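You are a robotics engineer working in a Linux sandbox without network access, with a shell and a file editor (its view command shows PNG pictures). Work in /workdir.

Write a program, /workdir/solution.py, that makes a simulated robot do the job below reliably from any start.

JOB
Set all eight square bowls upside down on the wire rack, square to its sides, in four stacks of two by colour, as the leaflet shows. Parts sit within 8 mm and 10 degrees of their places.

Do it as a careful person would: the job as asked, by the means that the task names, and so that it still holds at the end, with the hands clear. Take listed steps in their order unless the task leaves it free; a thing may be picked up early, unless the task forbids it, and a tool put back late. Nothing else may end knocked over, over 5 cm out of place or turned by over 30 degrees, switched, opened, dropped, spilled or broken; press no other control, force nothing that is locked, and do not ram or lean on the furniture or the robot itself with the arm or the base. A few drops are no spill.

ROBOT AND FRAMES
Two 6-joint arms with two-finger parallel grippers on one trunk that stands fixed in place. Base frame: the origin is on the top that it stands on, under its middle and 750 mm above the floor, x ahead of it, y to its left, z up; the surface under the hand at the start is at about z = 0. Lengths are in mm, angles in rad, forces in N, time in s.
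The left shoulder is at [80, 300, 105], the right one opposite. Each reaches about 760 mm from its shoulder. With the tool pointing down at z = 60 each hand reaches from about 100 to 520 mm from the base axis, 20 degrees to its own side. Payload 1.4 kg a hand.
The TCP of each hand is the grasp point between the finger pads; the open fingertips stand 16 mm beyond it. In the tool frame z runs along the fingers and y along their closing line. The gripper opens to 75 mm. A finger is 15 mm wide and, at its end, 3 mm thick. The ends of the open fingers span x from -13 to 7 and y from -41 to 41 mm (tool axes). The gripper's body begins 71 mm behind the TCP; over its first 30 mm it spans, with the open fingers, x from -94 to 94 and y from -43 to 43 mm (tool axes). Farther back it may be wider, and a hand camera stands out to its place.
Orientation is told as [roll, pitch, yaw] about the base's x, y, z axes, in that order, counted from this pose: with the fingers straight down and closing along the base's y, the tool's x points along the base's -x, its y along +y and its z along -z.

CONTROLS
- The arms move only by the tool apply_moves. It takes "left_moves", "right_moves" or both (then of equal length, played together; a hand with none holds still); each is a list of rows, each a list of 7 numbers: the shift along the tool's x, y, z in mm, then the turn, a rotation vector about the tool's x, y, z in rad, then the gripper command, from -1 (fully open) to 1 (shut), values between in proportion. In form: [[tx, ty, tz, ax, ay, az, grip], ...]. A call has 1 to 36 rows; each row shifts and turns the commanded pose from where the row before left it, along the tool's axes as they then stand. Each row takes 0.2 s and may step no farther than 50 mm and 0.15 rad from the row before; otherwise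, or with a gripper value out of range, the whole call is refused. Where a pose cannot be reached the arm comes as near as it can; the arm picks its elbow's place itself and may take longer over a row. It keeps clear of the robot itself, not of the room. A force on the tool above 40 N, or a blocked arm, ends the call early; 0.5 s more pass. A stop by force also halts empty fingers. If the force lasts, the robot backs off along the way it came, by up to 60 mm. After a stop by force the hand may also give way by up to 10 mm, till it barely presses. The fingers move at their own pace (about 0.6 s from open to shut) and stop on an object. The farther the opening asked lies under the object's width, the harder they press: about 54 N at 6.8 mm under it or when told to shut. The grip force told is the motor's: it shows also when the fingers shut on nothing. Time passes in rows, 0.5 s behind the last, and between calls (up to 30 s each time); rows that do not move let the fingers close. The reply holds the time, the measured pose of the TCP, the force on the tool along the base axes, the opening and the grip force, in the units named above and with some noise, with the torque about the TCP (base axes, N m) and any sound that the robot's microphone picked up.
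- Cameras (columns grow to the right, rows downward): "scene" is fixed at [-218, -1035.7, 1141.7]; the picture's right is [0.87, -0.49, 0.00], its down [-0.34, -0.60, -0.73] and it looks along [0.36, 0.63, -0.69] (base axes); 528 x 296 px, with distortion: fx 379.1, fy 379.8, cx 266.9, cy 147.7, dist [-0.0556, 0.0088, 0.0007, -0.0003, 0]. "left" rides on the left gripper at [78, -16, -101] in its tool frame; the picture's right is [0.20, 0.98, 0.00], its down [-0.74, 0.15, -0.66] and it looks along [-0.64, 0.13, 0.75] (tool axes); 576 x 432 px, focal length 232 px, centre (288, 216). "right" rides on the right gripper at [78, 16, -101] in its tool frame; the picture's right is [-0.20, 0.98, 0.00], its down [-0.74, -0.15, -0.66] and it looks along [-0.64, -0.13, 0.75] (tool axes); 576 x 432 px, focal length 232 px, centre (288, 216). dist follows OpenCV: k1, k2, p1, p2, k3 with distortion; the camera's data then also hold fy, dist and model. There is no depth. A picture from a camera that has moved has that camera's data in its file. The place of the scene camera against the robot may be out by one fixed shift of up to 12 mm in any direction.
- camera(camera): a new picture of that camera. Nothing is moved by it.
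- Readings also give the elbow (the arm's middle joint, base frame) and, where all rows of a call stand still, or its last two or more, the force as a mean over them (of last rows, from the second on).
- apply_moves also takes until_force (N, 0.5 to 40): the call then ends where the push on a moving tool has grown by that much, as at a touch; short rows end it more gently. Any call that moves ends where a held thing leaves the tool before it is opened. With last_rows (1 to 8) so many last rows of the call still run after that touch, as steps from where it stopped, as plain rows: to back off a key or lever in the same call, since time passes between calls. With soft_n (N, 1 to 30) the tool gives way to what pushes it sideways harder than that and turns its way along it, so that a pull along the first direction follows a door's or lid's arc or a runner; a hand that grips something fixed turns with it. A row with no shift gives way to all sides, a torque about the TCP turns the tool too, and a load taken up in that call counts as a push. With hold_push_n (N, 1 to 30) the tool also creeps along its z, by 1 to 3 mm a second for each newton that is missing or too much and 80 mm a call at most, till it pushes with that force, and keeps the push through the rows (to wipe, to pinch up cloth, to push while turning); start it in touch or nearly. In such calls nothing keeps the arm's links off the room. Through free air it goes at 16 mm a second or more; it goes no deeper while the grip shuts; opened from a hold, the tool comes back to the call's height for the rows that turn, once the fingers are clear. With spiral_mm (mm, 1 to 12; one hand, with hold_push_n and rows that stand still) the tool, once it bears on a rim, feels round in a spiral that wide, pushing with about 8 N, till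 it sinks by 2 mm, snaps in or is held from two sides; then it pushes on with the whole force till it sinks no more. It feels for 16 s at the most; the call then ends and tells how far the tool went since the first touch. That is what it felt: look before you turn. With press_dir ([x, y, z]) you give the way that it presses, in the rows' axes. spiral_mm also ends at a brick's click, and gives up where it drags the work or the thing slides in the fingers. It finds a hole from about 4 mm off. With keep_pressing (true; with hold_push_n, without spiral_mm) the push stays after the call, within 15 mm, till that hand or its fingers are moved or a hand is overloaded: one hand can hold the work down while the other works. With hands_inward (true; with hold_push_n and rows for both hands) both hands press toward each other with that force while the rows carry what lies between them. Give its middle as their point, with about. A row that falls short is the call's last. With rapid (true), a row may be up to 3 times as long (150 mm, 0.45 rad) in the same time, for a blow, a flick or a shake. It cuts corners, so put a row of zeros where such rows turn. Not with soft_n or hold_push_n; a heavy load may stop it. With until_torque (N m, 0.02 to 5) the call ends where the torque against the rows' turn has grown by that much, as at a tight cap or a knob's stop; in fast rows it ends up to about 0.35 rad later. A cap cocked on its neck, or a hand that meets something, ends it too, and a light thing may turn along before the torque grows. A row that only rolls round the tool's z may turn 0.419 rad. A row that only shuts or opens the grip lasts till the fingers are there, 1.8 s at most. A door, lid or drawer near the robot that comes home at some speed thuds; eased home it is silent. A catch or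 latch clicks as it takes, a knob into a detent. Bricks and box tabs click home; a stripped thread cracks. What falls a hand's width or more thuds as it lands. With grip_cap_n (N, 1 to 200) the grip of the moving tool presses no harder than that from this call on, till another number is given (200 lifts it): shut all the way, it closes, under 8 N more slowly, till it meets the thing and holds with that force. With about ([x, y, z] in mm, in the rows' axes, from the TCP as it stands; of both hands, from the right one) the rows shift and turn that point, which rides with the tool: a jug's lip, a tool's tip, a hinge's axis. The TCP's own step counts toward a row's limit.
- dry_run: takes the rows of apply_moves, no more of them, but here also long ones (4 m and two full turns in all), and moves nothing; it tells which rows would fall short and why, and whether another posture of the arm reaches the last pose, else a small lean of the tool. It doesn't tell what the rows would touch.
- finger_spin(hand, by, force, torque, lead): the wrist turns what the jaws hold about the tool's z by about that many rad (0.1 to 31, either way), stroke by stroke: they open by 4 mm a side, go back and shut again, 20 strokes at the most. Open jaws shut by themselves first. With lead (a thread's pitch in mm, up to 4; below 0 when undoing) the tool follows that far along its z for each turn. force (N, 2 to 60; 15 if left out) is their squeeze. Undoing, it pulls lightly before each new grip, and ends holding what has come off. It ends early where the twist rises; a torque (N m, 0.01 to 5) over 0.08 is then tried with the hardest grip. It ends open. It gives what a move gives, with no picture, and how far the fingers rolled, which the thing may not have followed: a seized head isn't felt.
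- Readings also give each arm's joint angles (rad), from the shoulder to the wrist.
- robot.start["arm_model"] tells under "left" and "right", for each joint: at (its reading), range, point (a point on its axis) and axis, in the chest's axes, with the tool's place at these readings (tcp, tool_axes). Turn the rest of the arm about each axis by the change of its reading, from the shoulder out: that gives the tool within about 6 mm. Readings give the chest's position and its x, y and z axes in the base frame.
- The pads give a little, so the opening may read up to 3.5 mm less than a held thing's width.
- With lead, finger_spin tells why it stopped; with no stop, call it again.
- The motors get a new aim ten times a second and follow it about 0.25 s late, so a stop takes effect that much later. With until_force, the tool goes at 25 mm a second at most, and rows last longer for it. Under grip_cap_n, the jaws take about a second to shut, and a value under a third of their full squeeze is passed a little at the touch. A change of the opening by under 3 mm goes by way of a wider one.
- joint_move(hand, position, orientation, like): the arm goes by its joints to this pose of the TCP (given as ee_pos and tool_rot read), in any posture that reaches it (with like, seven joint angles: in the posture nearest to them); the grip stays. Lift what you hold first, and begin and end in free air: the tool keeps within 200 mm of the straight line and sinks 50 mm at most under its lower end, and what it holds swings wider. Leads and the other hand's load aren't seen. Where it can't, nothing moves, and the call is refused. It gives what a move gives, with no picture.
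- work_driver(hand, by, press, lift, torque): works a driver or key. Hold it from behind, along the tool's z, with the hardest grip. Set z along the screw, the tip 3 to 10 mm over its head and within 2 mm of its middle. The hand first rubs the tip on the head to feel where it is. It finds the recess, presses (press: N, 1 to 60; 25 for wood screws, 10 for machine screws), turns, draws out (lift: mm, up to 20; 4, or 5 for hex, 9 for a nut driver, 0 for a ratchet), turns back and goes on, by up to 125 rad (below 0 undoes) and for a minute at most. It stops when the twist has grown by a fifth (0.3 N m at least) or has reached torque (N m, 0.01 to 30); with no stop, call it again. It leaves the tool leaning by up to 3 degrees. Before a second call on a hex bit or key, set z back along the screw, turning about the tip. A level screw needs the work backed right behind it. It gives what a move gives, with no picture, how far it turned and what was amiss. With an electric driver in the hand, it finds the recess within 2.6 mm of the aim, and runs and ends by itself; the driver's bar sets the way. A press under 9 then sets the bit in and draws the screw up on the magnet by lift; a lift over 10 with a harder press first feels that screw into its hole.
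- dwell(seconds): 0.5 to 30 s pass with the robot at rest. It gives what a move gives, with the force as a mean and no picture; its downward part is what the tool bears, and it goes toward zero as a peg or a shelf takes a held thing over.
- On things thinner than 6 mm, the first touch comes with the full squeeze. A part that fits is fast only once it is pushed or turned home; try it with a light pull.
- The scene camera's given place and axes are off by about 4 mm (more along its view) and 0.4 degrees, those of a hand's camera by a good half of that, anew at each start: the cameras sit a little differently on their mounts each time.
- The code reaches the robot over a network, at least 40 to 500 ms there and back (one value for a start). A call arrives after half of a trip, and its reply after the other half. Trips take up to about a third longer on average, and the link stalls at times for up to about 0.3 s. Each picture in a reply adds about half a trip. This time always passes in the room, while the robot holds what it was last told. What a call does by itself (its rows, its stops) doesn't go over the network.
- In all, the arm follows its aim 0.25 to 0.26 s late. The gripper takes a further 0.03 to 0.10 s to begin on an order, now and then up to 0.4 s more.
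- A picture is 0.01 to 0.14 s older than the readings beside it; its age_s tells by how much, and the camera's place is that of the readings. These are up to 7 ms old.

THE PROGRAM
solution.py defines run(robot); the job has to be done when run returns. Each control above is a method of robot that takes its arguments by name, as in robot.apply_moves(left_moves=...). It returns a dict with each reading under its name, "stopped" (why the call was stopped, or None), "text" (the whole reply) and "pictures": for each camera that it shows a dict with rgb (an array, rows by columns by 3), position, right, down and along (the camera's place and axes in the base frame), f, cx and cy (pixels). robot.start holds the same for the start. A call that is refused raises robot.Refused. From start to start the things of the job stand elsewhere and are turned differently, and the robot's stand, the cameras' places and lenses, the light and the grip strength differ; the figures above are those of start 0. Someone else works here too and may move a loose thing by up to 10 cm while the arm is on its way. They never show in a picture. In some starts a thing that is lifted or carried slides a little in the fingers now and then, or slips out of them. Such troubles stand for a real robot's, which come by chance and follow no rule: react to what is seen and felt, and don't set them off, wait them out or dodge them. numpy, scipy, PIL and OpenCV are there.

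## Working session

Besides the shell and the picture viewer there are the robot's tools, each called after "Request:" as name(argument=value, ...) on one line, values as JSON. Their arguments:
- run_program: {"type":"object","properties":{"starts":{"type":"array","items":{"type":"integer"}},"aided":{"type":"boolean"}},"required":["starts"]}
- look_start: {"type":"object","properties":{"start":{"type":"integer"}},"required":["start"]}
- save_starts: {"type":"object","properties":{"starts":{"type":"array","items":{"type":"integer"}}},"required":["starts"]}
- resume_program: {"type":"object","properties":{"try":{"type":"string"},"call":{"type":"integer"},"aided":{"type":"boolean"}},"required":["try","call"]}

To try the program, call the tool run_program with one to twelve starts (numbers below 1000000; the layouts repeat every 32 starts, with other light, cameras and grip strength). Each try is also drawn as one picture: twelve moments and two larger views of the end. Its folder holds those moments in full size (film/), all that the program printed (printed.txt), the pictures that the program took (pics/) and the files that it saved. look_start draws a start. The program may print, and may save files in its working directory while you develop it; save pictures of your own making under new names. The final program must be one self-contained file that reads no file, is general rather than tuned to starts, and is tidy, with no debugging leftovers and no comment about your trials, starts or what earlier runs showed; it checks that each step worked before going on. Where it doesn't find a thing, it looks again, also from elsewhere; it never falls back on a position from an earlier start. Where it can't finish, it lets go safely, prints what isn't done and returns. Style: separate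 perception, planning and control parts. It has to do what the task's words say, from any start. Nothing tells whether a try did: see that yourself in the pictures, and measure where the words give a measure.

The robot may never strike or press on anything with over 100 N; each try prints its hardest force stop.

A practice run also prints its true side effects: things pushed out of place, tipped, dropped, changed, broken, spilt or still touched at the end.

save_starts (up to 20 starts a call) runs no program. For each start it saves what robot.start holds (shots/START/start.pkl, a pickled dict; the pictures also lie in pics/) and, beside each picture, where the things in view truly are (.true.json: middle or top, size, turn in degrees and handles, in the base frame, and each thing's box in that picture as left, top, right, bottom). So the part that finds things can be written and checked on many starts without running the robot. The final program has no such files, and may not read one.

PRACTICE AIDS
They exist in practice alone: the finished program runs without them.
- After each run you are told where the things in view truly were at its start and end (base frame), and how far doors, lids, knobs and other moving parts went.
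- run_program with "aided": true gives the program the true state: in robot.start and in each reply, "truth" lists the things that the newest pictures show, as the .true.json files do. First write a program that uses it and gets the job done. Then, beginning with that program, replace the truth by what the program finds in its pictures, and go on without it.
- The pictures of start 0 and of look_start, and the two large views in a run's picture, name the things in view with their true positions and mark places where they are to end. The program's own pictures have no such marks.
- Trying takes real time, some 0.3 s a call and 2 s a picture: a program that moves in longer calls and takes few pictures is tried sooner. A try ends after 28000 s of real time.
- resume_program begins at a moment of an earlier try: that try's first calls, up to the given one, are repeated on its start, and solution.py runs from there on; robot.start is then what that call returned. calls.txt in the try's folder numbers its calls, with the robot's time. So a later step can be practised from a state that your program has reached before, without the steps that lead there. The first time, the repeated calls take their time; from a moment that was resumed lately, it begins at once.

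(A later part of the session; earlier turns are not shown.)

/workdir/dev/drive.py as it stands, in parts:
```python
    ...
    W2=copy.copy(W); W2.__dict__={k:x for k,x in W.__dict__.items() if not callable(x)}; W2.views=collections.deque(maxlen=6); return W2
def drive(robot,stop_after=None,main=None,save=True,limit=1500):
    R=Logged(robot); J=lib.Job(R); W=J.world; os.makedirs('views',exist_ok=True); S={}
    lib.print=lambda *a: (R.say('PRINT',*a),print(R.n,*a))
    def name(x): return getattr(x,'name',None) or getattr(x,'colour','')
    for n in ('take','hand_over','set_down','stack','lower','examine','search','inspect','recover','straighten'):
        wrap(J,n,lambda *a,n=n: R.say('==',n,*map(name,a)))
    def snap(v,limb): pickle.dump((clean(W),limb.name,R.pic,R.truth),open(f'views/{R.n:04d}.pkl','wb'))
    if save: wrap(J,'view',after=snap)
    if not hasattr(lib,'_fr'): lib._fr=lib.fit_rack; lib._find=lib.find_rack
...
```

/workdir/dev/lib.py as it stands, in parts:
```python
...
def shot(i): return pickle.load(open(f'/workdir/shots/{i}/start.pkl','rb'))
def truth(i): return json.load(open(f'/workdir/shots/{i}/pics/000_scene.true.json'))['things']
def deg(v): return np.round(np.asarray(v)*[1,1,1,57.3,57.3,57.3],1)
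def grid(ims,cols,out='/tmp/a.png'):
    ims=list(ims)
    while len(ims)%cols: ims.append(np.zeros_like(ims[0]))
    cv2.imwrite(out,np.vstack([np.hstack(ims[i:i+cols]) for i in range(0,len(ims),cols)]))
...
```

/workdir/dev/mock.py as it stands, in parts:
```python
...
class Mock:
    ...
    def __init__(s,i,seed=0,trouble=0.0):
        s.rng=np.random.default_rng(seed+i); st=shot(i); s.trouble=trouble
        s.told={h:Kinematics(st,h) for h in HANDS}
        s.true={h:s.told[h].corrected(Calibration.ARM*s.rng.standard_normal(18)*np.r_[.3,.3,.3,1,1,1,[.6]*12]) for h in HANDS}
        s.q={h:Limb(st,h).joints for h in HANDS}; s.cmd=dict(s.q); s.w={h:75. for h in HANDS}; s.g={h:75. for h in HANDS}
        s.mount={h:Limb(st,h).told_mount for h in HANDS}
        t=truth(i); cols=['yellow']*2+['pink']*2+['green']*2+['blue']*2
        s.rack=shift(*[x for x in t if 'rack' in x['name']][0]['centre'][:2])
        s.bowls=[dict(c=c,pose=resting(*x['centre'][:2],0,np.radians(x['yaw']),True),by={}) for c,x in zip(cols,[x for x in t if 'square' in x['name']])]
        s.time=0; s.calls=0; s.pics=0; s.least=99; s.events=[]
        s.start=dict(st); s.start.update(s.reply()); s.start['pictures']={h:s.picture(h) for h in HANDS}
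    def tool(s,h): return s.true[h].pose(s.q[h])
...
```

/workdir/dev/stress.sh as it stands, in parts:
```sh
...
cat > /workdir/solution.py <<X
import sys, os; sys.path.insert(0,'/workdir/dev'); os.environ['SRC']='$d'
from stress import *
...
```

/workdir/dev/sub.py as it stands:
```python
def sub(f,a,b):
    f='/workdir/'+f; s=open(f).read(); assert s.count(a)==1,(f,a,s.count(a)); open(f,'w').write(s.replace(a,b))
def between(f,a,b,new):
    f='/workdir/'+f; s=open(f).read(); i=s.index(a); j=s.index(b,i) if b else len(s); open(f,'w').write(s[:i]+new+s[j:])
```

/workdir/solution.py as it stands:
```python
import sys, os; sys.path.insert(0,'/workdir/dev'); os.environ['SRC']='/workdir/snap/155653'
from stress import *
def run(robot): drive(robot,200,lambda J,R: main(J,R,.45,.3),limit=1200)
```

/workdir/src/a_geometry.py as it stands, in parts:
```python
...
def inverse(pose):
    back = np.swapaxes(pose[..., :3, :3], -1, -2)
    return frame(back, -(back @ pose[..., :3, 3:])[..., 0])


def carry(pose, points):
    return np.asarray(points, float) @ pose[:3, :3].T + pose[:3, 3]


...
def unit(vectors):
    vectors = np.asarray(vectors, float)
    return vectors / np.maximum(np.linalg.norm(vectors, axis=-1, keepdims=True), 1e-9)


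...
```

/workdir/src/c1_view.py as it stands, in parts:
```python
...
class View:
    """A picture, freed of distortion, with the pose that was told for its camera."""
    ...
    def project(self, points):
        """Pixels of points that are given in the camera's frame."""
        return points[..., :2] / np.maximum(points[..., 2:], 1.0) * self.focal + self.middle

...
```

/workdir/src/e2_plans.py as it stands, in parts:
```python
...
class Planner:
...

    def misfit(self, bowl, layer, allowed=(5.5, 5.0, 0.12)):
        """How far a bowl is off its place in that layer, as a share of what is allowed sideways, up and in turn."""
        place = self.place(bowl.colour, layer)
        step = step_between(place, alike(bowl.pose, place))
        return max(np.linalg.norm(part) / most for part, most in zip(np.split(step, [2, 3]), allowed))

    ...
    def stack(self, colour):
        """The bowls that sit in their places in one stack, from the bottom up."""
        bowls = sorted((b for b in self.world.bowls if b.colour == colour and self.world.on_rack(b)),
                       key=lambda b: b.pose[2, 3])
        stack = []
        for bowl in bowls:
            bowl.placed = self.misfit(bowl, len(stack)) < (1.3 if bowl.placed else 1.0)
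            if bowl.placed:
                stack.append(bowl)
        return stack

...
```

View /workdir/runs/038_start18/film.png

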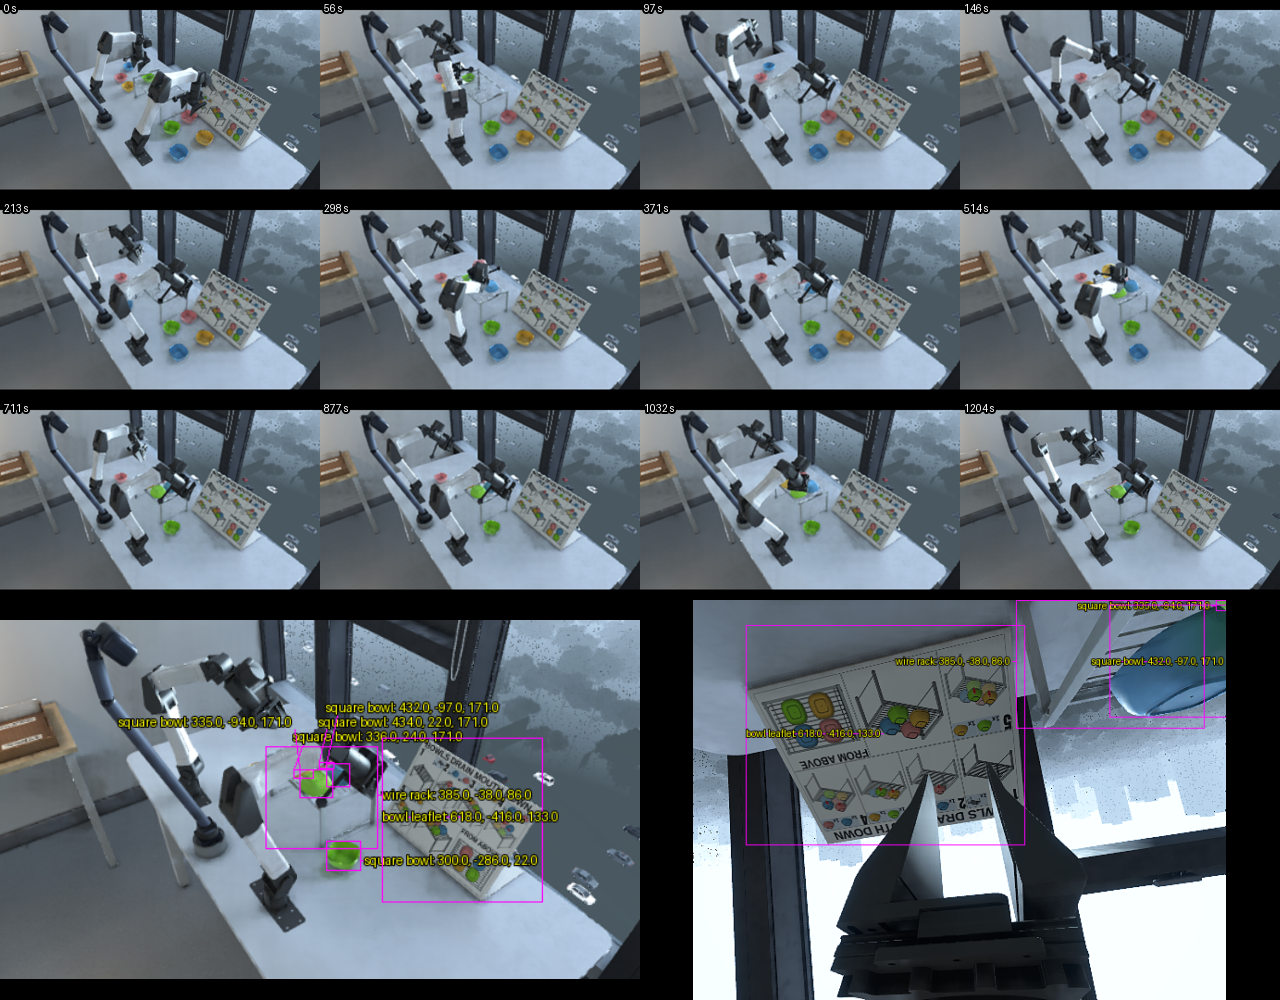

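```bash
cd /workdir; for s in 16 19 14; do echo START $s; grep -E "==|PRINT|!!|PROV|hop|Trace" runs/038_start$s/trace.txt | cut -c1-120 | sed 's/  */ /g' | awk '{printf "%s | ", $0} NR%4==0{print ""}'; echo; done
```

```text
START 16
 21 91.0 == search |  41 149.5 == take blue |  51 164.6 == hand_over left blue |  65 193.4 PROVOKE off blue 0 [-5.1 2.4 11.5] | 
 65 193.4 == lower right blue  |  71 202.2 == inspect |  75 210.8 == take blue |  86 230.2 == straighten right blue | 
 91 239.0 == inspect |  95 246.7 == take pink | 107 269.0 == hand_over right pink | 131 310.9 PROVOKE drop ('pink', 0) row 4 [-3. 2. 54.] tilt 117 | 
133 313.7 PRINT the pink bowl has slipped from the left hand | 133 313.7 PRINT provoked drop | 133 313.7 == recover | 136 318.5 == inspect | 
140 329.8 == take pink | 149 347.0 hop [43. 27. 1.] turn 55 up 0 | 150 353.0 == lower left pink  | 155 358.9 == inspect | 
159 366.9 == take green | 169 385.2 == hand_over left green | 183 415.2 == lower right green  | 188 421.7 == inspect | 
192 430.8 == take yellow | 202 450.3 == hand_over right yellow | 217 479.4 == lower left yellow  | 223 487.2 == inspect | 
227 494.6 == take blue | 238 511.5 == set_down right blue | 245 528.8 == take blue | 256 551.3 == hand_over left blue | 
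275 586.3 PROVOKE drop ('blue', 1) row 3 [ -5. -11. 86.] tilt 123 | 277 588.9 PRINT the blue bowl has slipped from the right hand | 277 588.9 PRINT provoked drop | 277 588.9 == recover | 
280 594.5 == inspect | 286 609.5 == take blue | 296 626.3 == hand_over left blue | 298 635.6 PRINT the blue bowl has slid in the fingers | 
298 635.6 == recover | 299 635.6 == hand_over left blue | 325 676.9 == lower right blue  | 332 685.2 == inspect | 
336 691.9 == take blue | 348 710.3 == straighten right blue | 354 717.6 == inspect | 360 730.3 == take pink | 
383 769.6 == straighten left pink | 388 777.3 == inspect | 392 784.8 == take pink | 405 804.8 == set_down left pink | 
411 819.5 == take pink | 421 842.6 == hand_over right pink | 425 855.5 PRINT what is on the rack has shifted | 425 855.5 == recover | 
426 855.5 == set_down right pink | 433 875.7 == take yellow | 444 893.0 == straighten left yellow | 449 899.8 == inspect | 
453 907.9 == take pink | 463 924.2 == hand_over right pink | 483 959.2 PROVOKE drop ('pink', 1) row 8 [-9. 11. 63.] tilt 141 | 485 962.4 PRINT the pink bowl has slipped from the left hand | 
485 962.4 PRINT provoked drop | 485 962.4 == recover | 488 967.8 == inspect | 492 974.6 == take green | 
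503 993.3 == set_down right green | 510 1011.3 == take green | 520 1034.8 == hand_over left green | 534 1063.0 PROVOKE off green 1 [5.5 8.1 0. ] | 
534 1063.0 == lower right green  | 541 1070.9 == inspect | 547 1083.0 == take green | 570 1123.9 == straighten right green | 
575 1131.0 == inspect | 583 1153.7 == take green | 596 1177.4 == straighten right green | 603 1186.2 == inspect | 
608 1203.0 PRINT dev time limit | 
START 19
 21 65.2 == search |  29 86.9 == take blue |  39 104.0 == hand_over left blue |  52 130.4 PROVOKE drop ('blue', 0) row 4 [-7. 5. 52.] tilt 118 | 
 54 133.0 PRINT the blue bowl has slipped from the right hand |  54 133.0 PRINT provoked drop |  54 133.0 == recover |  57 138.3 == inspect | 
 61 145.5 == take blue |  71 164.7 hop [ 23. -64. -1.] turn 16 up 0 |  72 167.4 == lower right blue  |  78 174.8 == inspect | 
 82 182.7 == take pink |  92 200.5 == hand_over right pink | 106 229.8 PROVOKE drop ('pink', 0) row 9 [-5. -6. 35.] tilt 140 | 108 232.7 PRINT the pink bowl has slipped from the left hand | 
108 232.7 PRINT provoked drop | 108 232.7 == recover | 111 238.6 == inspect | 115 246.1 == take pink | 
124 263.9 hop [22. 17. -1.] turn 34 up 0 | 125 268.1 == lower left pink  | 130 273.9 == inspect | 134 282.7 == take green | 
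145 304.4 == hand_over left green | 159 331.9 PROVOKE drop ('green', 0) row 5 [-5. 8. 46.] tilt 128 | 161 334.8 PRINT the green bowl has slipped from the right hand | 161 334.8 PRINT provoked drop | 
161 334.8 == recover | 164 339.6 == inspect | 168 348.0 == take green | 177 365.4 hop [ 15. -35. -1.] turn 41 up 0 | 
178 370.1 == lower right green  | 183 376.5 == inspect | 187 383.6 == take yellow | 199 404.6 == hand_over right yellow | 
213 436.8 PROVOKE off yellow 0 [ 1.7 -8.6 0. ] | 213 436.8 == lower left yellow  | 220 445.5 == inspect | 224 452.8 == take yellow | 
234 469.6 == straighten left yellow | 238 475.5 == inspect | 242 482.6 == take blue | 252 498.7 == set_down right blue | 
258 514.6 == take blue | 268 537.3 == hand_over left blue | 289 577.8 == lower right blue  | 296 586.5 == inspect | 
302 608.6 == take pink | 312 626.2 == set_down left pink | 318 641.1 == take pink | 329 668.4 == hand_over right pink | 
343 697.9 == lower left pink  | 349 705.8 == inspect | 355 724.4 == take pink | 366 745.1 == straighten left pink | 
371 751.5 == inspect | 375 759.1 == take green | 385 776.8 == set_down right green | 392 794.2 == take green | 
402 815.6 == hand_over left green | 416 843.4 PROVOKE drop ('green', 1) row 8 [-11. -8. 62.] tilt 145 | 418 846.2 PRINT the green bowl has slipped from the right hand | 418 846.2 PRINT provoked drop | 
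418 846.2 == recover | 421 851.8 == inspect | 431 889.4 == take green | 440 912.6 hop [28. -9. -5.] turn 24 up 0 | 
441 916.0 == lower right green  | 448 927.8 == inspect | 452 935.6 == take yellow | 464 957.9 == set_down left yellow | 
470 973.6 == take yellow | 484 1001.1 == hand_over right yellow | 500 1033.4 PROVOKE off yellow 1 [-2.1 -9.1 0. ] | 500 1033.4 == lower left yellow  | 
505 1040.1 == inspect | 511 1057.0 == take yellow | 523 1082.9 == straighten left yellow | 530 1091.4 == inspect | 
538 1115.8 PRINT all eight bowls are in their places | 
START 14
 21 56.4 == search |  49 132.4 == take blue |  59 146.3 == hand_over left blue |  72 170.8 == lower right blue  | 
 77 175.0 == inspect |  81 181.8 == take pink |  87 192.9 PRINT the pink bowl is not seen where it was |  87 192.9 == recover | 
 89 196.2 == inspect |  93 204.6 == take pink | 103 220.5 == hand_over right pink | 122 248.8 PROVOKE drop ('pink', 0) row 2 [ 2. 1. 45.] tilt 111 | 
124 251.1 PRINT the pink bowl has slipped from the left hand | 124 251.1 PRINT provoked drop | 124 251.1 == recover | 127 255.7 == inspect | 
131 261.4 == take pink | 141 275.5 == hand_over right pink | 154 299.1 == lower left pink  | 161 305.5 == inspect | 
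165 315.1 == take green | 175 330.4 == hand_over left green | 190 358.1 == lower right green  | 195 362.6 == inspect | 
199 372.5 == take yellow | 210 390.8 == hand_over right yellow | 224 417.0 PROVOKE off yellow 0 [-9.9 -3.1 12.2] | 224 417.0 == lower left yellow  | 
231 424.9 == inspect | 237 438.9 == take yellow | 247 455.3 == straighten left yellow | 252 461.3 == inspect | 
256 467.2 == take blue | 267 482.6 == set_down right blue | 274 497.4 == take blue | 285 516.6 == hand_over left blue | 
299 541.2 PROVOKE off blue 1 [ -9.2 -4.5 -11.7] | 299 541.2 == lower right blue  | 304 547.2 == inspect | 308 558.6 == take pink | 
318 571.1 == set_down left pink | 324 584.8 == take pink | 334 605.8 == hand_over right pink | 348 631.4 PROVOKE off pink 1 [-6.9 5.1 0. ] | 
348 631.4 == lower left pink  | 354 637.0 == inspect | 358 646.5 == take pink | 369 661.5 hop [ 6. -4. 0.] turn 2 up 0 | 
370 662.9 == lower left pink  | 377 670.1 == inspect | 381 676.4 == take green | 390 690.4 == set_down right green | 
396 704.4 == take green | 407 724.3 == hand_over left green | 422 750.8 PROVOKE off green 1 [ 7. -1.3 13.5] | 422 750.8 == lower right green  | 
428 758.3 == inspect | 436 773.9 == take green | 446 790.3 hop [-7. 2. -6.] turn 13 up 0 | 447 792.5 == lower right green  | 
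452 797.5 == inspect | 456 804.6 == take yellow | 466 822.5 == hand_over right yellow | 481 848.9 PROVOKE off yellow 1 [-8.5 4.6 0. ] | 
481 848.9 == lower left yellow  | 488 855.4 == inspect | 494 870.3 PRINT all eight bowls are in their places | 
```

```bash
cd /workdir/dev; cat > /tmp/lf.py <<'E'
import sys; sys.path.insert(0,'/workdir/dev')
from lib import *
ims=[]
for i in range(32):
    st=shot(i); v=View(st['pictures']['scene']); t=[x for x in truth(i) if 'leaflet' in x['name']]
    if not t: ims.append(np.zeros((150,240,3),np.uint8)); continue
    t=t[0]; c=np.array(t['centre']); yaw=np.radians(t['yaw'])
    u=np.array([np.cos(yaw),np.sin(yaw),0]); n=np.array([-u[1],u[0],0]); up=unit(np.array([0,0,1.])+.36*n*np.sign(n[0]))
    a,b=np.meshgrid(np.linspace(-200,200,240),np.linspace(140,-140,150))
    P=c+a[...,None]*u+b[...,None]*up
    px=v.project(carry(inverse(v.pose),P.reshape(-1,3))).reshape(150,240,2).astype(np.float32)
    im=cv2.remap(v.rgb,px,None,cv2.INTER_CUBIC).clip(0,255).astype(np.uint8); cv2.putText(im,str(i),(2,14),0,.5,(255,0,0),1); ims.append(im)
ims+= [np.zeros_like(ims[0])]*4
g=np.vstack([np.hstack(ims[k*6:k*6+6]) for k in range(6)]); cv2.imwrite('/tmp/a.png',g[...,::-1])
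E
python /tmp/lf.py
```

```text
(no output)
```

View /tmp/a.png

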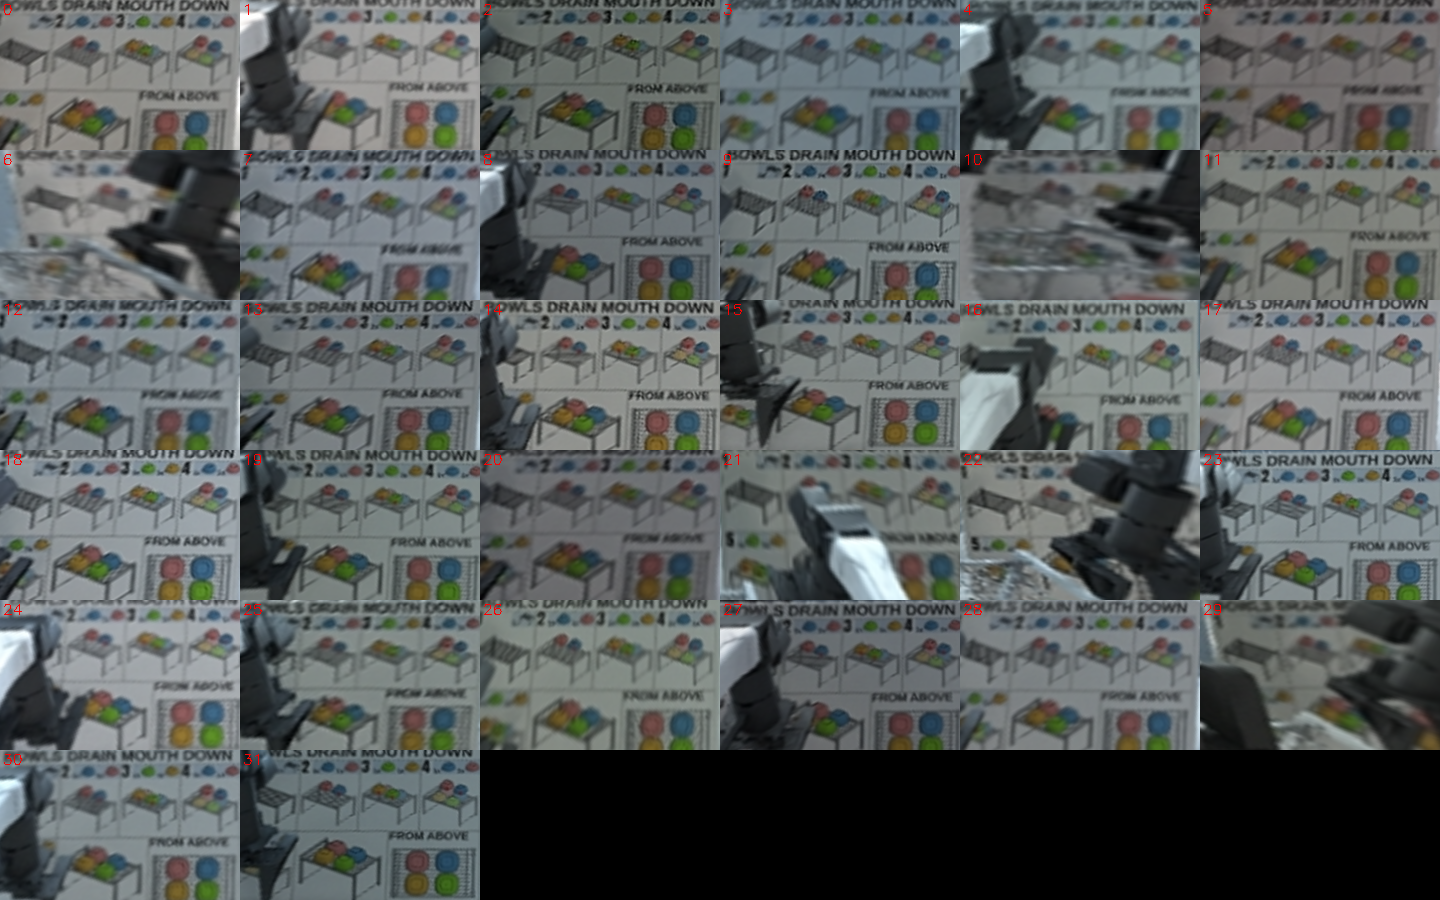

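```bash
cd /workdir/dev; python - <<'E'
import sub
sub.sub('src/e2_plans.py','allowed=(5.5, 5.0, 0.12)','allowed=(5.0, 5.0, 0.1)')
sub.sub('src/e2_plans.py','(1.3 if bowl.placed else 1.0)','(1.25 if bowl.placed else 1.0)')
E
cd ..; cp -r src old/src_v7; sed -i 's/limit=1500):/limit=1700):/' dev/drive.py; sh dev/snap.sh 200; cat solution.py
```

```text
import sys, os; sys.path.insert(0,'/workdir/dev'); os.environ['SRC']='/workdir/snap/163215'
from drive import drive
def run(robot): drive(robot,200)
```

Request:
run_program(starts=[20,21,22,23,24,25,26,27,28,29,30,31], aided=true)

```text
start 20: the program ran to its end; ended at 721 s after 409 calls; force stops 0; side effects: none; picture: runs/039_start20/film.png
truly, at the start (base frame, mm): square bowl middle [304.0, 247.0, 22.0], turned 17.0 degrees; square bowl middle [440.0, -469.0, 22.0], turned -172.0 degrees; square bowl middle [300.0, 476.0, 22.0], turned -40.0 degrees; square bowl middle [454.0, -310.0, 22.0], turned -178.0 degrees; square bowl middle [474.0, 224.0, 22.0], turned 50.0 degrees; square bowl middle [322.0, -291.0, 22.0], turned -108.0 degrees; square bowl middle [446.0, 431.0, 22.0], turned 69.0 degrees; square bowl middle [244.0, -438.0, 22.0], turned -143.0 degrees; bowl leaflet middle [618.0, -416.0, 133.0], turned -90.0 degrees; wire rack middle [383.0, -38.0, 86.0], turned -90.0 degrees
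truly, at the end (base frame, mm): square bowl middle [336.0, 25.0, 181.0], turned 178.0 degrees; square bowl middle [336.0, 25.0, 171.0], turned 178.0 degrees; square bowl middle [432.0, 25.0, 181.0], turned -91.0 degrees; square bowl middle [432.0, 25.0, 171.0], turned -1.0 degrees; square bowl middle [334.0, -94.0, 171.0], turned 178.0 degrees; square bowl middle [334.0, -94.0, 181.0], turned 178.0 degrees; square bowl middle [432.0, -95.0, 171.0], turned 177.0 degrees; square bowl middle [432.0, -95.0, 181.0], turned 177.0 degrees; wire rack middle [383.0, -38.0, 86.0], turned -90.0 degrees; bowl leaflet middle [618.0, -416.0, 133.0], turned -90.0 degrees
304 the green bowl lies elsewhere than planned
409 all eight bowls are in their places

start 21: the program ran to its end; ended at 717 s after 397 calls; force stops 0; side effects: none; picture: runs/039_start21/film.png
truly, at the start (base frame, mm): square bowl middle [308.0, 222.0, 22.0], turned -9.0 degrees; square bowl middle [417.0, -485.0, 22.0], turned -39.0 degrees; square bowl middle [310.0, 404.0, 22.0], turned -6.0 degrees; square bowl middle [429.0, -327.0, 22.0], turned -80.0 degrees; square bowl middle [491.0, 233.0, 22.0], turned -60.0 degrees; square bowl middle [279.0, -323.0, 22.0], turned 162.0 degrees; square bowl middle [477.0, 455.0, 22.0], turned 153.0 degrees; square bowl middle [232.0, -500.0, 22.0], turned -89.0 degrees; bowl leaflet middle [615.0, -400.0, 133.0], turned -90.0 degrees; wire rack middle [383.0, -38.0, 86.0], turned -90.0 degrees
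truly, at the end (base frame, mm): square bowl middle [334.0, 24.0, 181.0], turned 89.0 degrees; square bowl middle [334.0, 24.0, 171.0], turned -91.0 degrees; square bowl middle [433.0, 22.0, 181.0], turned -3.0 degrees; square bowl middle [433.0, 22.0, 171.0], turned -93.0 degrees; square bowl middle [334.0, -92.0, 171.0], turned -1.0 degrees; square bowl middle [334.0, -92.0, 181.0], turned 89.0 degrees; square bowl middle [432.0, -90.0, 171.0], turned 92.0 degrees; square bowl middle [432.0, -90.0, 181.0], turned -88.0 degrees; wire rack middle [383.0, -38.0, 86.0], turned -90.0 degrees; bowl leaflet middle [615.0, -400.0, 133.0], turned -90.0 degrees
147 the yellow bowl is not seen where it was
397 all eight bowls are in their places

start 22: the program ran to its end; ended at 953 s after 539 calls; force stops 0; side effects: none; picture: runs/039_start22/film.png
truly, at the start (base frame, mm): square bowl middle [277.0, 258.0, 22.0], turned 31.0 degrees; square bowl middle [431.0, -515.0, 22.0], turned -48.0 degrees; square bowl middle [292.0, 403.0, 22.0], turned -6.0 degrees; square bowl middle [418.0, -307.0, 22.0], turned -91.0 degrees; square bowl middle [460.0, 216.0, 22.0], turned 74.0 degrees; square bowl middle [220.0, -289.0, 22.0], turned 50.0 degrees; square bowl middle [503.0, 362.0, 22.0], turned 101.0 degrees; square bowl middle [287.0, -493.0, 22.0], turned -178.0 degrees; bowl leaflet middle [618.0, -416.0, 133.0], turned -90.0 degrees; wire rack middle [383.0, -38.0, 86.0], turned -90.0 degrees
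truly, at the end (base frame, mm): square bowl middle [334.0, 27.0, 182.0], turned 1.0 degrees; square bowl middle [334.0, 27.0, 171.0], turned 1.0 degrees; square bowl middle [433.0, 26.0, 171.0], turned -93.0 degrees; square bowl middle [433.0, 26.0, 181.0], turned 177.0 degrees; square bowl middle [336.0, -91.0, 171.0], turned 87.0 degrees; square bowl middle [336.0, -91.0, 181.0], turned 177.0 degrees; square bowl middle [433.0, -94.0, 171.0], turned 180.0 degrees; square bowl middle [433.0, -94.0, 181.0], turned 90.0 degrees; wire rack middle [383.0, -38.0, 86.0], turned -90.0 degrees; bowl leaflet middle [618.0, -416.0, 133.0], turned -90.0 degrees
69 the blue bowl has slipped from the right hand
69 stopped in row 7 (right hand): the held thing left the tool; the commanded pose is now the measured one
179 the green bowl is not seen where it was
188 the green bowl is not seen where it was
209 the fingers found no hold on the green bowl
216 the green bowl is not seen where it was
504 the fingers found no hold on the yellow bowl
539 all eight bowls are in their places

start 23: the program ran to its end; ended at 742 s after 380 calls; force stops 0; side effects: none; picture: runs/039_start23/film.png
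truly, at the start (base frame, mm): square bowl middle [320.0, 301.0, 22.0], turned -13.0 degrees; square bowl middle [432.0, -426.0, 22.0], turned -155.0 degrees; square bowl middle [261.0, 462.0, 22.0], turned -68.0 degrees; square bowl middle [393.0, -254.0, 22.0], turned 139.0 degrees; square bowl middle [517.0, 266.0, 22.0], turned -115.0 degrees; square bowl middle [249.0, -290.0, 22.0], turned 6.0 degrees; square bowl middle [501.0, 445.0, 22.0], turned -3.0 degrees; square bowl middle [274.0, -420.0, 22.0], turned -2.0 degrees; bowl leaflet middle [610.0, -420.0, 133.0], turned -90.0 degrees; wire rack middle [383.0, 12.0, 86.0], turned -90.0 degrees
truly, at the end (base frame, mm): square bowl middle [334.0, 75.0, 181.0], turned 180.0 degrees; square bowl middle [334.0, 75.0, 171.0], turned 90.0 degrees; square bowl middle [433.0, 76.0, 181.0], turned -93.0 degrees; square bowl middle [433.0, 76.0, 171.0], turned 87.0 degrees; square bowl middle [334.0, -42.0, 171.0], turned -90.0 degrees; square bowl middle [334.0, -42.0, 181.0], turned -180.0 degrees; square bowl middle [429.0, -43.0, 171.0], turned -92.0 degrees; square bowl middle [429.0, -43.0, 181.0], turned -92.0 degrees; wire rack middle [383.0, 12.0, 86.0], turned -90.0 degrees; bowl leaflet middle [610.0, -420.0, 133.0], turned -90.0 degrees
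380 all eight bowls are in their places

start 24: the program ran to its end; ended at 891 s after 406 calls; force stops 0; side effects: none; picture: runs/039_start24/film.png
truly, at the start (base frame, mm): square bowl middle [225.0, 225.0, 22.0], turned -73.0 degrees; square bowl middle [430.0, -460.0, 22.0], turned -106.0 degrees; square bowl middle [271.0, 391.0, 22.0], turned -173.0 degrees; square bowl middle [407.0, -290.0, 22.0], turned -106.0 degrees; square bowl middle [457.0, 228.0, 22.0], turned -60.0 degrees; square bowl middle [251.0, -287.0, 22.0], turned 140.0 degrees; square bowl middle [436.0, 364.0, 22.0], turned -167.0 degrees; square bowl middle [241.0, -441.0, 22.0], turned -12.0 degrees; bowl leaflet middle [611.0, -381.0, 133.0], turned -92.0 degrees; wire rack middle [383.0, -38.0, 86.0], turned -90.0 degrees
truly, at the end (base frame, mm): square bowl middle [334.0, 25.0, 181.0], turned 179.0 degrees; square bowl middle [334.0, 25.0, 171.0], turned 89.0 degrees; square bowl middle [432.0, 24.0, 181.0], turned -91.0 degrees; square bowl middle [432.0, 24.0, 171.0], turned -91.0 degrees; square bowl middle [335.0, -92.0, 171.0], turned -1.0 degrees; square bowl middle [334.0, -92.0, 181.0], turned -1.0 degrees; square bowl middle [432.0, -95.0, 171.0], turned 0.0 degrees; square bowl middle [432.0, -95.0, 181.0], turned -90.0 degrees; wire rack middle [383.0, -38.0, 86.0], turned -90.0 degrees; bowl leaflet middle [611.0, -381.0, 133.0], turned -92.0 degrees
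406 all eight bowls are in their places

start 25: the program ran to its end; ended at 699 s after 394 calls; force stops 0; side effects: none; picture: runs/039_start25/film.png
truly, at the start (base frame, mm): square bowl middle [291.0, 195.0, 22.0], turned 87.0 degrees; square bowl middle [383.0, -459.0, 22.0], turned -101.0 degrees; square bowl middle [243.0, 384.0, 22.0], turned 178.0 degrees; square bowl middle [421.0, -295.0, 22.0], turned -81.0 degrees; square bowl middle [511.0, 222.0, 22.0], turned 58.0 degrees; square bowl middle [236.0, -296.0, 22.0], turned -106.0 degrees; square bowl middle [445.0, 440.0, 22.0], turned 64.0 degrees; square bowl middle [232.0, -493.0, 22.0], turned 100.0 degrees; bowl leaflet middle [615.0, -371.0, 133.0], turned -91.0 degrees; wire rack middle [383.0, -38.0, 86.0], turned -90.0 degrees
truly, at the end (base frame, mm): square bowl middle [336.0, 26.0, 171.0], turned -1.0 degrees; square bowl middle [336.0, 26.0, 181.0], turned 89.0 degrees; square bowl middle [432.0, 23.0, 181.0], turned -1.0 degrees; square bowl middle [432.0, 23.0, 171.0], turned 179.0 degrees; square bowl middle [334.0, -91.0, 171.0], turned 179.0 degrees; square bowl middle [334.0, -91.0, 181.0], turned -91.0 degrees; square bowl middle [431.0, -90.0, 171.0], turned -179.0 degrees; square bowl middle [431.0, -90.0, 181.0], turned -89.0 degrees; wire rack middle [383.0, -38.0, 86.0], turned -90.0 degrees; bowl leaflet middle [615.0, -371.0, 133.0], turned -91.0 degrees
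205 the blue bowl has slid in the fingers
269 stopped in row 1 (left hand): the held thing left the tool; the commanded pose is now the measured one
394 all eight bowls are in their places

start 26: the program ran to its end; ended at 698 s after 416 calls; force stops 0; side effects: none; picture: runs/039_start26/film.png
truly, at the start (base frame, mm): square bowl middle [229.0, 212.0, 22.0], turned -76.0 degrees; square bowl middle [414.0, -485.0, 22.0], turned -46.0 degrees; square bowl middle [280.0, 364.0, 22.0], turned -48.0 degrees; square bowl middle [442.0, -333.0, 22.0], turned -82.0 degrees; square bowl middle [552.0, 267.0, 22.0], turned -175.0 degrees; square bowl middle [302.0, -348.0, 22.0], turned 10.0 degrees; square bowl middle [412.0, 379.0, 22.0], turned -95.0 degrees; square bowl middle [227.0, -501.0, 22.0], turned -160.0 degrees; bowl leaflet middle [618.0, -423.0, 133.0], turned -90.0 degrees; wire rack middle [383.0, -38.0, 86.0], turned -90.0 degrees
truly, at the end (base frame, mm): square bowl middle [334.0, 25.0, 181.0], turned -179.0 degrees; square bowl middle [334.0, 25.0, 171.0], turned 1.0 degrees; square bowl middle [432.0, 26.0, 181.0], turned -1.0 degrees; square bowl middle [432.0, 26.0, 171.0], turned -91.0 degrees; square bowl middle [337.0, -93.0, 171.0], turned 90.0 degrees; square bowl middle [337.0, -93.0, 181.0], turned 0.0 degrees; square bowl middle [432.0, -93.0, 171.0], turned 0.0 degrees; square bowl middle [432.0, -93.0, 181.0], turned 180.0 degrees; wire rack middle [383.0, -38.0, 86.0], turned -90.0 degrees; bowl leaflet middle [618.0, -423.0, 133.0], turned -90.0 degrees
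51 the blue bowl is not seen where it was
416 all eight bowls are in their places

start 27: the program ran to its end; ended at 743 s after 410 calls; force stops 0; side effects: none; picture: runs/039_start27/film.png
truly, at the start (base frame, mm): square bowl middle [244.0, 353.0, 22.0], turned 49.0 degrees; square bowl middle [392.0, -395.0, 22.0], turned 38.0 degrees; square bowl middle [267.0, 548.0, 22.0], turned -49.0 degrees; square bowl middle [447.0, -243.0, 22.0], turned -79.0 degrees; square bowl middle [417.0, 250.0, 22.0], turned -15.0 degrees; square bowl middle [266.0, -242.0, 22.0], turned 63.0 degrees; square bowl middle [459.0, 493.0, 22.0], turned 17.0 degrees; square bowl middle [241.0, -415.0, 22.0], turned -60.0 degrees; bowl leaflet middle [618.0, -357.0, 133.0], turned -90.0 degrees; wire rack middle [383.0, 12.0, 86.0], turned -90.0 degrees
truly, at the end (base frame, mm): square bowl middle [335.0, 73.0, 181.0], turned -90.0 degrees; square bowl middle [335.0, 73.0, 171.0], turned -90.0 degrees; square bowl middle [433.0, 74.0, 181.0], turned 0.0 degrees; square bowl middle [433.0, 74.0, 171.0], turned -180.0 degrees; square bowl middle [334.0, -43.0, 171.0], turned -91.0 degrees; square bowl middle [334.0, -43.0, 181.0], turned 179.0 degrees; square bowl middle [432.0, -40.0, 171.0], turned -89.0 degrees; square bowl middle [432.0, -40.0, 181.0], turned -179.0 degrees; bowl leaflet middle [618.0, -357.0, 133.0], turned -90.0 degrees; wire rack middle [383.0, 12.0, 86.0], turned -90.0 degrees
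198 the blue bowl lies elsewhere than planned
410 all eight bowls are in their places

start 28: the program ran to its end; ended at 825 s after 511 calls; force stops 0; side effects: none; picture: runs/039_start28/film.png
truly, at the start (base frame, mm): square bowl middle [235.0, 201.0, 22.0], turned 105.0 degrees; square bowl middle [412.0, -454.0, 22.0], turned 135.0 degrees; square bowl middle [281.0, 380.0, 22.0], turned -66.0 degrees; square bowl middle [432.0, -292.0, 22.0], turned -90.0 degrees; square bowl middle [403.0, 206.0, 22.0], turned -63.0 degrees; square bowl middle [315.0, -308.0, 22.0], turned 94.0 degrees; square bowl middle [457.0, 352.0, 22.0], turned -157.0 degrees; square bowl middle [266.0, -462.0, 22.0], turned -89.0 degrees; wire rack middle [383.0, -38.0, 86.0], turned -90.0 degrees; bowl leaflet middle [603.0, -459.0, 133.0], turned -91.0 degrees
truly, at the end (base frame, mm): square bowl middle [334.0, 25.0, 181.0], turned -1.0 degrees; square bowl middle [334.0, 25.0, 171.0], turned -91.0 degrees; square bowl middle [433.0, 22.0, 181.0], turned 90.0 degrees; square bowl middle [433.0, 22.0, 171.0], turned -90.0 degrees; square bowl middle [335.0, -92.0, 171.0], turned 0.0 degrees; square bowl middle [335.0, -92.0, 181.0], turned -90.0 degrees; square bowl middle [431.0, -91.0, 171.0], turned -1.0 degrees; square bowl middle [431.0, -91.0, 181.0], turned 89.0 degrees; wire rack middle [383.0, -38.0, 86.0], turned -90.0 degrees; bowl leaflet middle [603.0, -459.0, 133.0], turned -91.0 degrees
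95 the pink bowl lies elsewhere than planned
393 stopped in row 1 (right hand): the held thing left the tool; the commanded pose is now the measured one
414 stopped in row 1 (right hand): the held thing left the tool; the commanded pose is now the measured one
417 a move was refused: it found no way there; nothing moved
511 all eight bowls are in their places

start 29: the program ran to its end; ended at 1332 s after 792 calls; force stops 0; side effects: none; picture: runs/039_start29/film.png
truly, at the start (base frame, mm): square bowl middle [225.0, 260.0, 22.0], turned 94.0 degrees; square bowl middle [385.0, -476.0, 22.0], turned 65.0 degrees; square bowl middle [268.0, 407.0, 22.0], turned 69.0 degrees; square bowl middle [333.0, -272.0, 22.0], turned 116.0 degrees; square bowl middle [378.0, 254.0, 22.0], turned 19.0 degrees; square bowl middle [197.0, -255.0, 22.0], turned -165.0 degrees; square bowl middle [421.0, 401.0, 22.0], turned 178.0 degrees; square bowl middle [175.0, -489.0, 22.0], turned 113.0 degrees; bowl leaflet middle [566.0, -363.0, 133.0], turned -91.0 degrees; wire rack middle [333.0, 12.0, 86.0], turned -90.0 degrees
truly, at the end (base frame, mm): square bowl middle [285.0, 77.0, 181.0], turned 89.0 degrees; square bowl middle [285.0, 77.0, 171.0], turned -91.0 degrees; square bowl middle [382.0, 76.0, 181.0], turned -89.0 degrees; square bowl middle [382.0, 76.0, 171.0], turned 1.0 degrees; square bowl middle [284.0, -42.0, 171.0], turned -91.0 degrees; square bowl middle [284.0, -42.0, 181.0], turned -91.0 degrees; square bowl middle [382.0, -41.0, 171.0], turned 88.0 degrees; square bowl middle [382.0, -41.0, 181.0], turned 178.0 degrees; bowl leaflet middle [566.0, -363.0, 133.0], turned -91.0 degrees; wire rack middle [334.0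, 12.0, 86.0], turned -90.0 degrees
57 stopped in row 1 (right hand): the held thing left the tool; the commanded pose is now the measured one
543 stopped in row 1 (left hand): the held thing left the tool; the commanded pose is now the measured one
615 stopped in row 1 (right hand): the held thing left the tool; the commanded pose is now the measured one
716 stopped in row 1 (left hand): the held thing left the tool; the commanded pose is now the measured one
737 stopped in row 1 (left hand): the held thing left the tool; the commanded pose is now the measured one
758 stopped in row 1 (left hand): the held thing left the tool; the commanded pose is now the measured one
792 all eight bowls are in their places

start 30: the program ran to its end; ended at 890 s after 395 calls; force stops 0; side effects: none; picture: runs/039_start30/film.png
truly, at the start (base frame, mm): square bowl middle [290.0, 222.0, 22.0], turned -79.0 degrees; square bowl middle [441.0, -454.0, 22.0], turned -180.0 degrees; square bowl middle [236.0, 381.0, 22.0], turned -161.0 degrees; square bowl middle [407.0, -292.0, 22.0], turned -103.0 degrees; square bowl middle [439.0, 210.0, 22.0], turned 64.0 degrees; square bowl middle [254.0, -298.0, 22.0], turned -111.0 degrees; square bowl middle [380.0, 399.0, 22.0], turned -58.0 degrees; square bowl middle [298.0, -461.0, 22.0], turned -95.0 degrees; bowl leaflet middle [615.0, -404.0, 133.0], turned -92.0 degrees; wire rack middle [383.0, -38.0, 86.0], turned -90.0 degrees
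truly, at the end (base frame, mm): square bowl middle [334.0, 27.0, 171.0], turned 180.0 degrees; square bowl middle [334.0, 27.0, 181.0], turned 180.0 degrees; square bowl middle [433.0, 23.0, 181.0], turned 179.0 degrees; square bowl middle [433.0, 23.0, 171.0], turned -91.0 degrees; square bowl middle [335.0, -93.0, 171.0], turned 179.0 degrees; square bowl middle [335.0, -93.0, 181.0], turned -91.0 degrees; square bowl middle [431.0, -94.0, 171.0], turned -93.0 degrees; square bowl middle [431.0, -94.0, 181.0], turned 177.0 degrees; wire rack middle [383.0, -38.0, 86.0], turned -90.0 degrees; bowl leaflet middle [615.0, -404.0, 133.0], turned -92.0 degrees
60 the blue bowl has slipped from the right hand
60 stopped in row 15 (right hand): the held thing left the tool; the commanded pose is now the measured one
148 the yellow bowl is not seen where it was
395 all eight bowls are in their places

start 31: the program ran to its end; ended at 664 s after 385 calls; force stops 0; side effects: none; picture: runs/039_start31/film.png
truly, at the start (base frame, mm): square bowl middle [250.0, 205.0, 22.0], turned -17.0 degrees; square bowl middle [409.0, -445.0, 22.0], turned -14.0 degrees; square bowl middle [229.0, 351.0, 22.0], turned -4.0 degrees; square bowl middle [433.0, -285.0, 22.0], turned 79.0 degrees; square bowl middle [418.0, 251.0, 22.0], turned 161.0 degrees; square bowl middle [288.0, -301.0, 22.0], turned -106.0 degrees; square bowl middle [367.0, 432.0, 22.0], turned 37.0 degrees; square bowl middle [256.0, -445.0, 22.0], turned -27.0 degrees; bowl leaflet middle [618.0, -416.0, 133.0], turned -90.0 degrees; wire rack middle [383.0, -38.0, 86.0], turned -90.0 degrees
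truly, at the end (base frame, mm): square bowl middle [336.0, 24.0, 181.0], turned 90.0 degrees; square bowl middle [336.0, 24.0, 171.0], turned -90.0 degrees; square bowl middle [433.0, 27.0, 181.0], turned 2.0 degrees; square bowl middle [433.0, 27.0, 171.0], turned 2.0 degrees; square bowl middle [334.0, -92.0, 171.0], turned 90.0 degrees; square bowl middle [334.0, -92.0, 181.0], turned 180.0 degrees; square bowl middle [431.0, -92.0, 171.0], turned 180.0 degrees; square bowl middle [431.0, -92.0, 181.0], turned 180.0 degrees; wire rack middle [383.0, -38.0, 86.0], turned -90.0 degrees; bowl leaflet middle [618.0, -416.0, 133.0], turned -90.0 degrees
65 the pink bowl lies elsewhere than planned
385 all eight bowls are in their places
```

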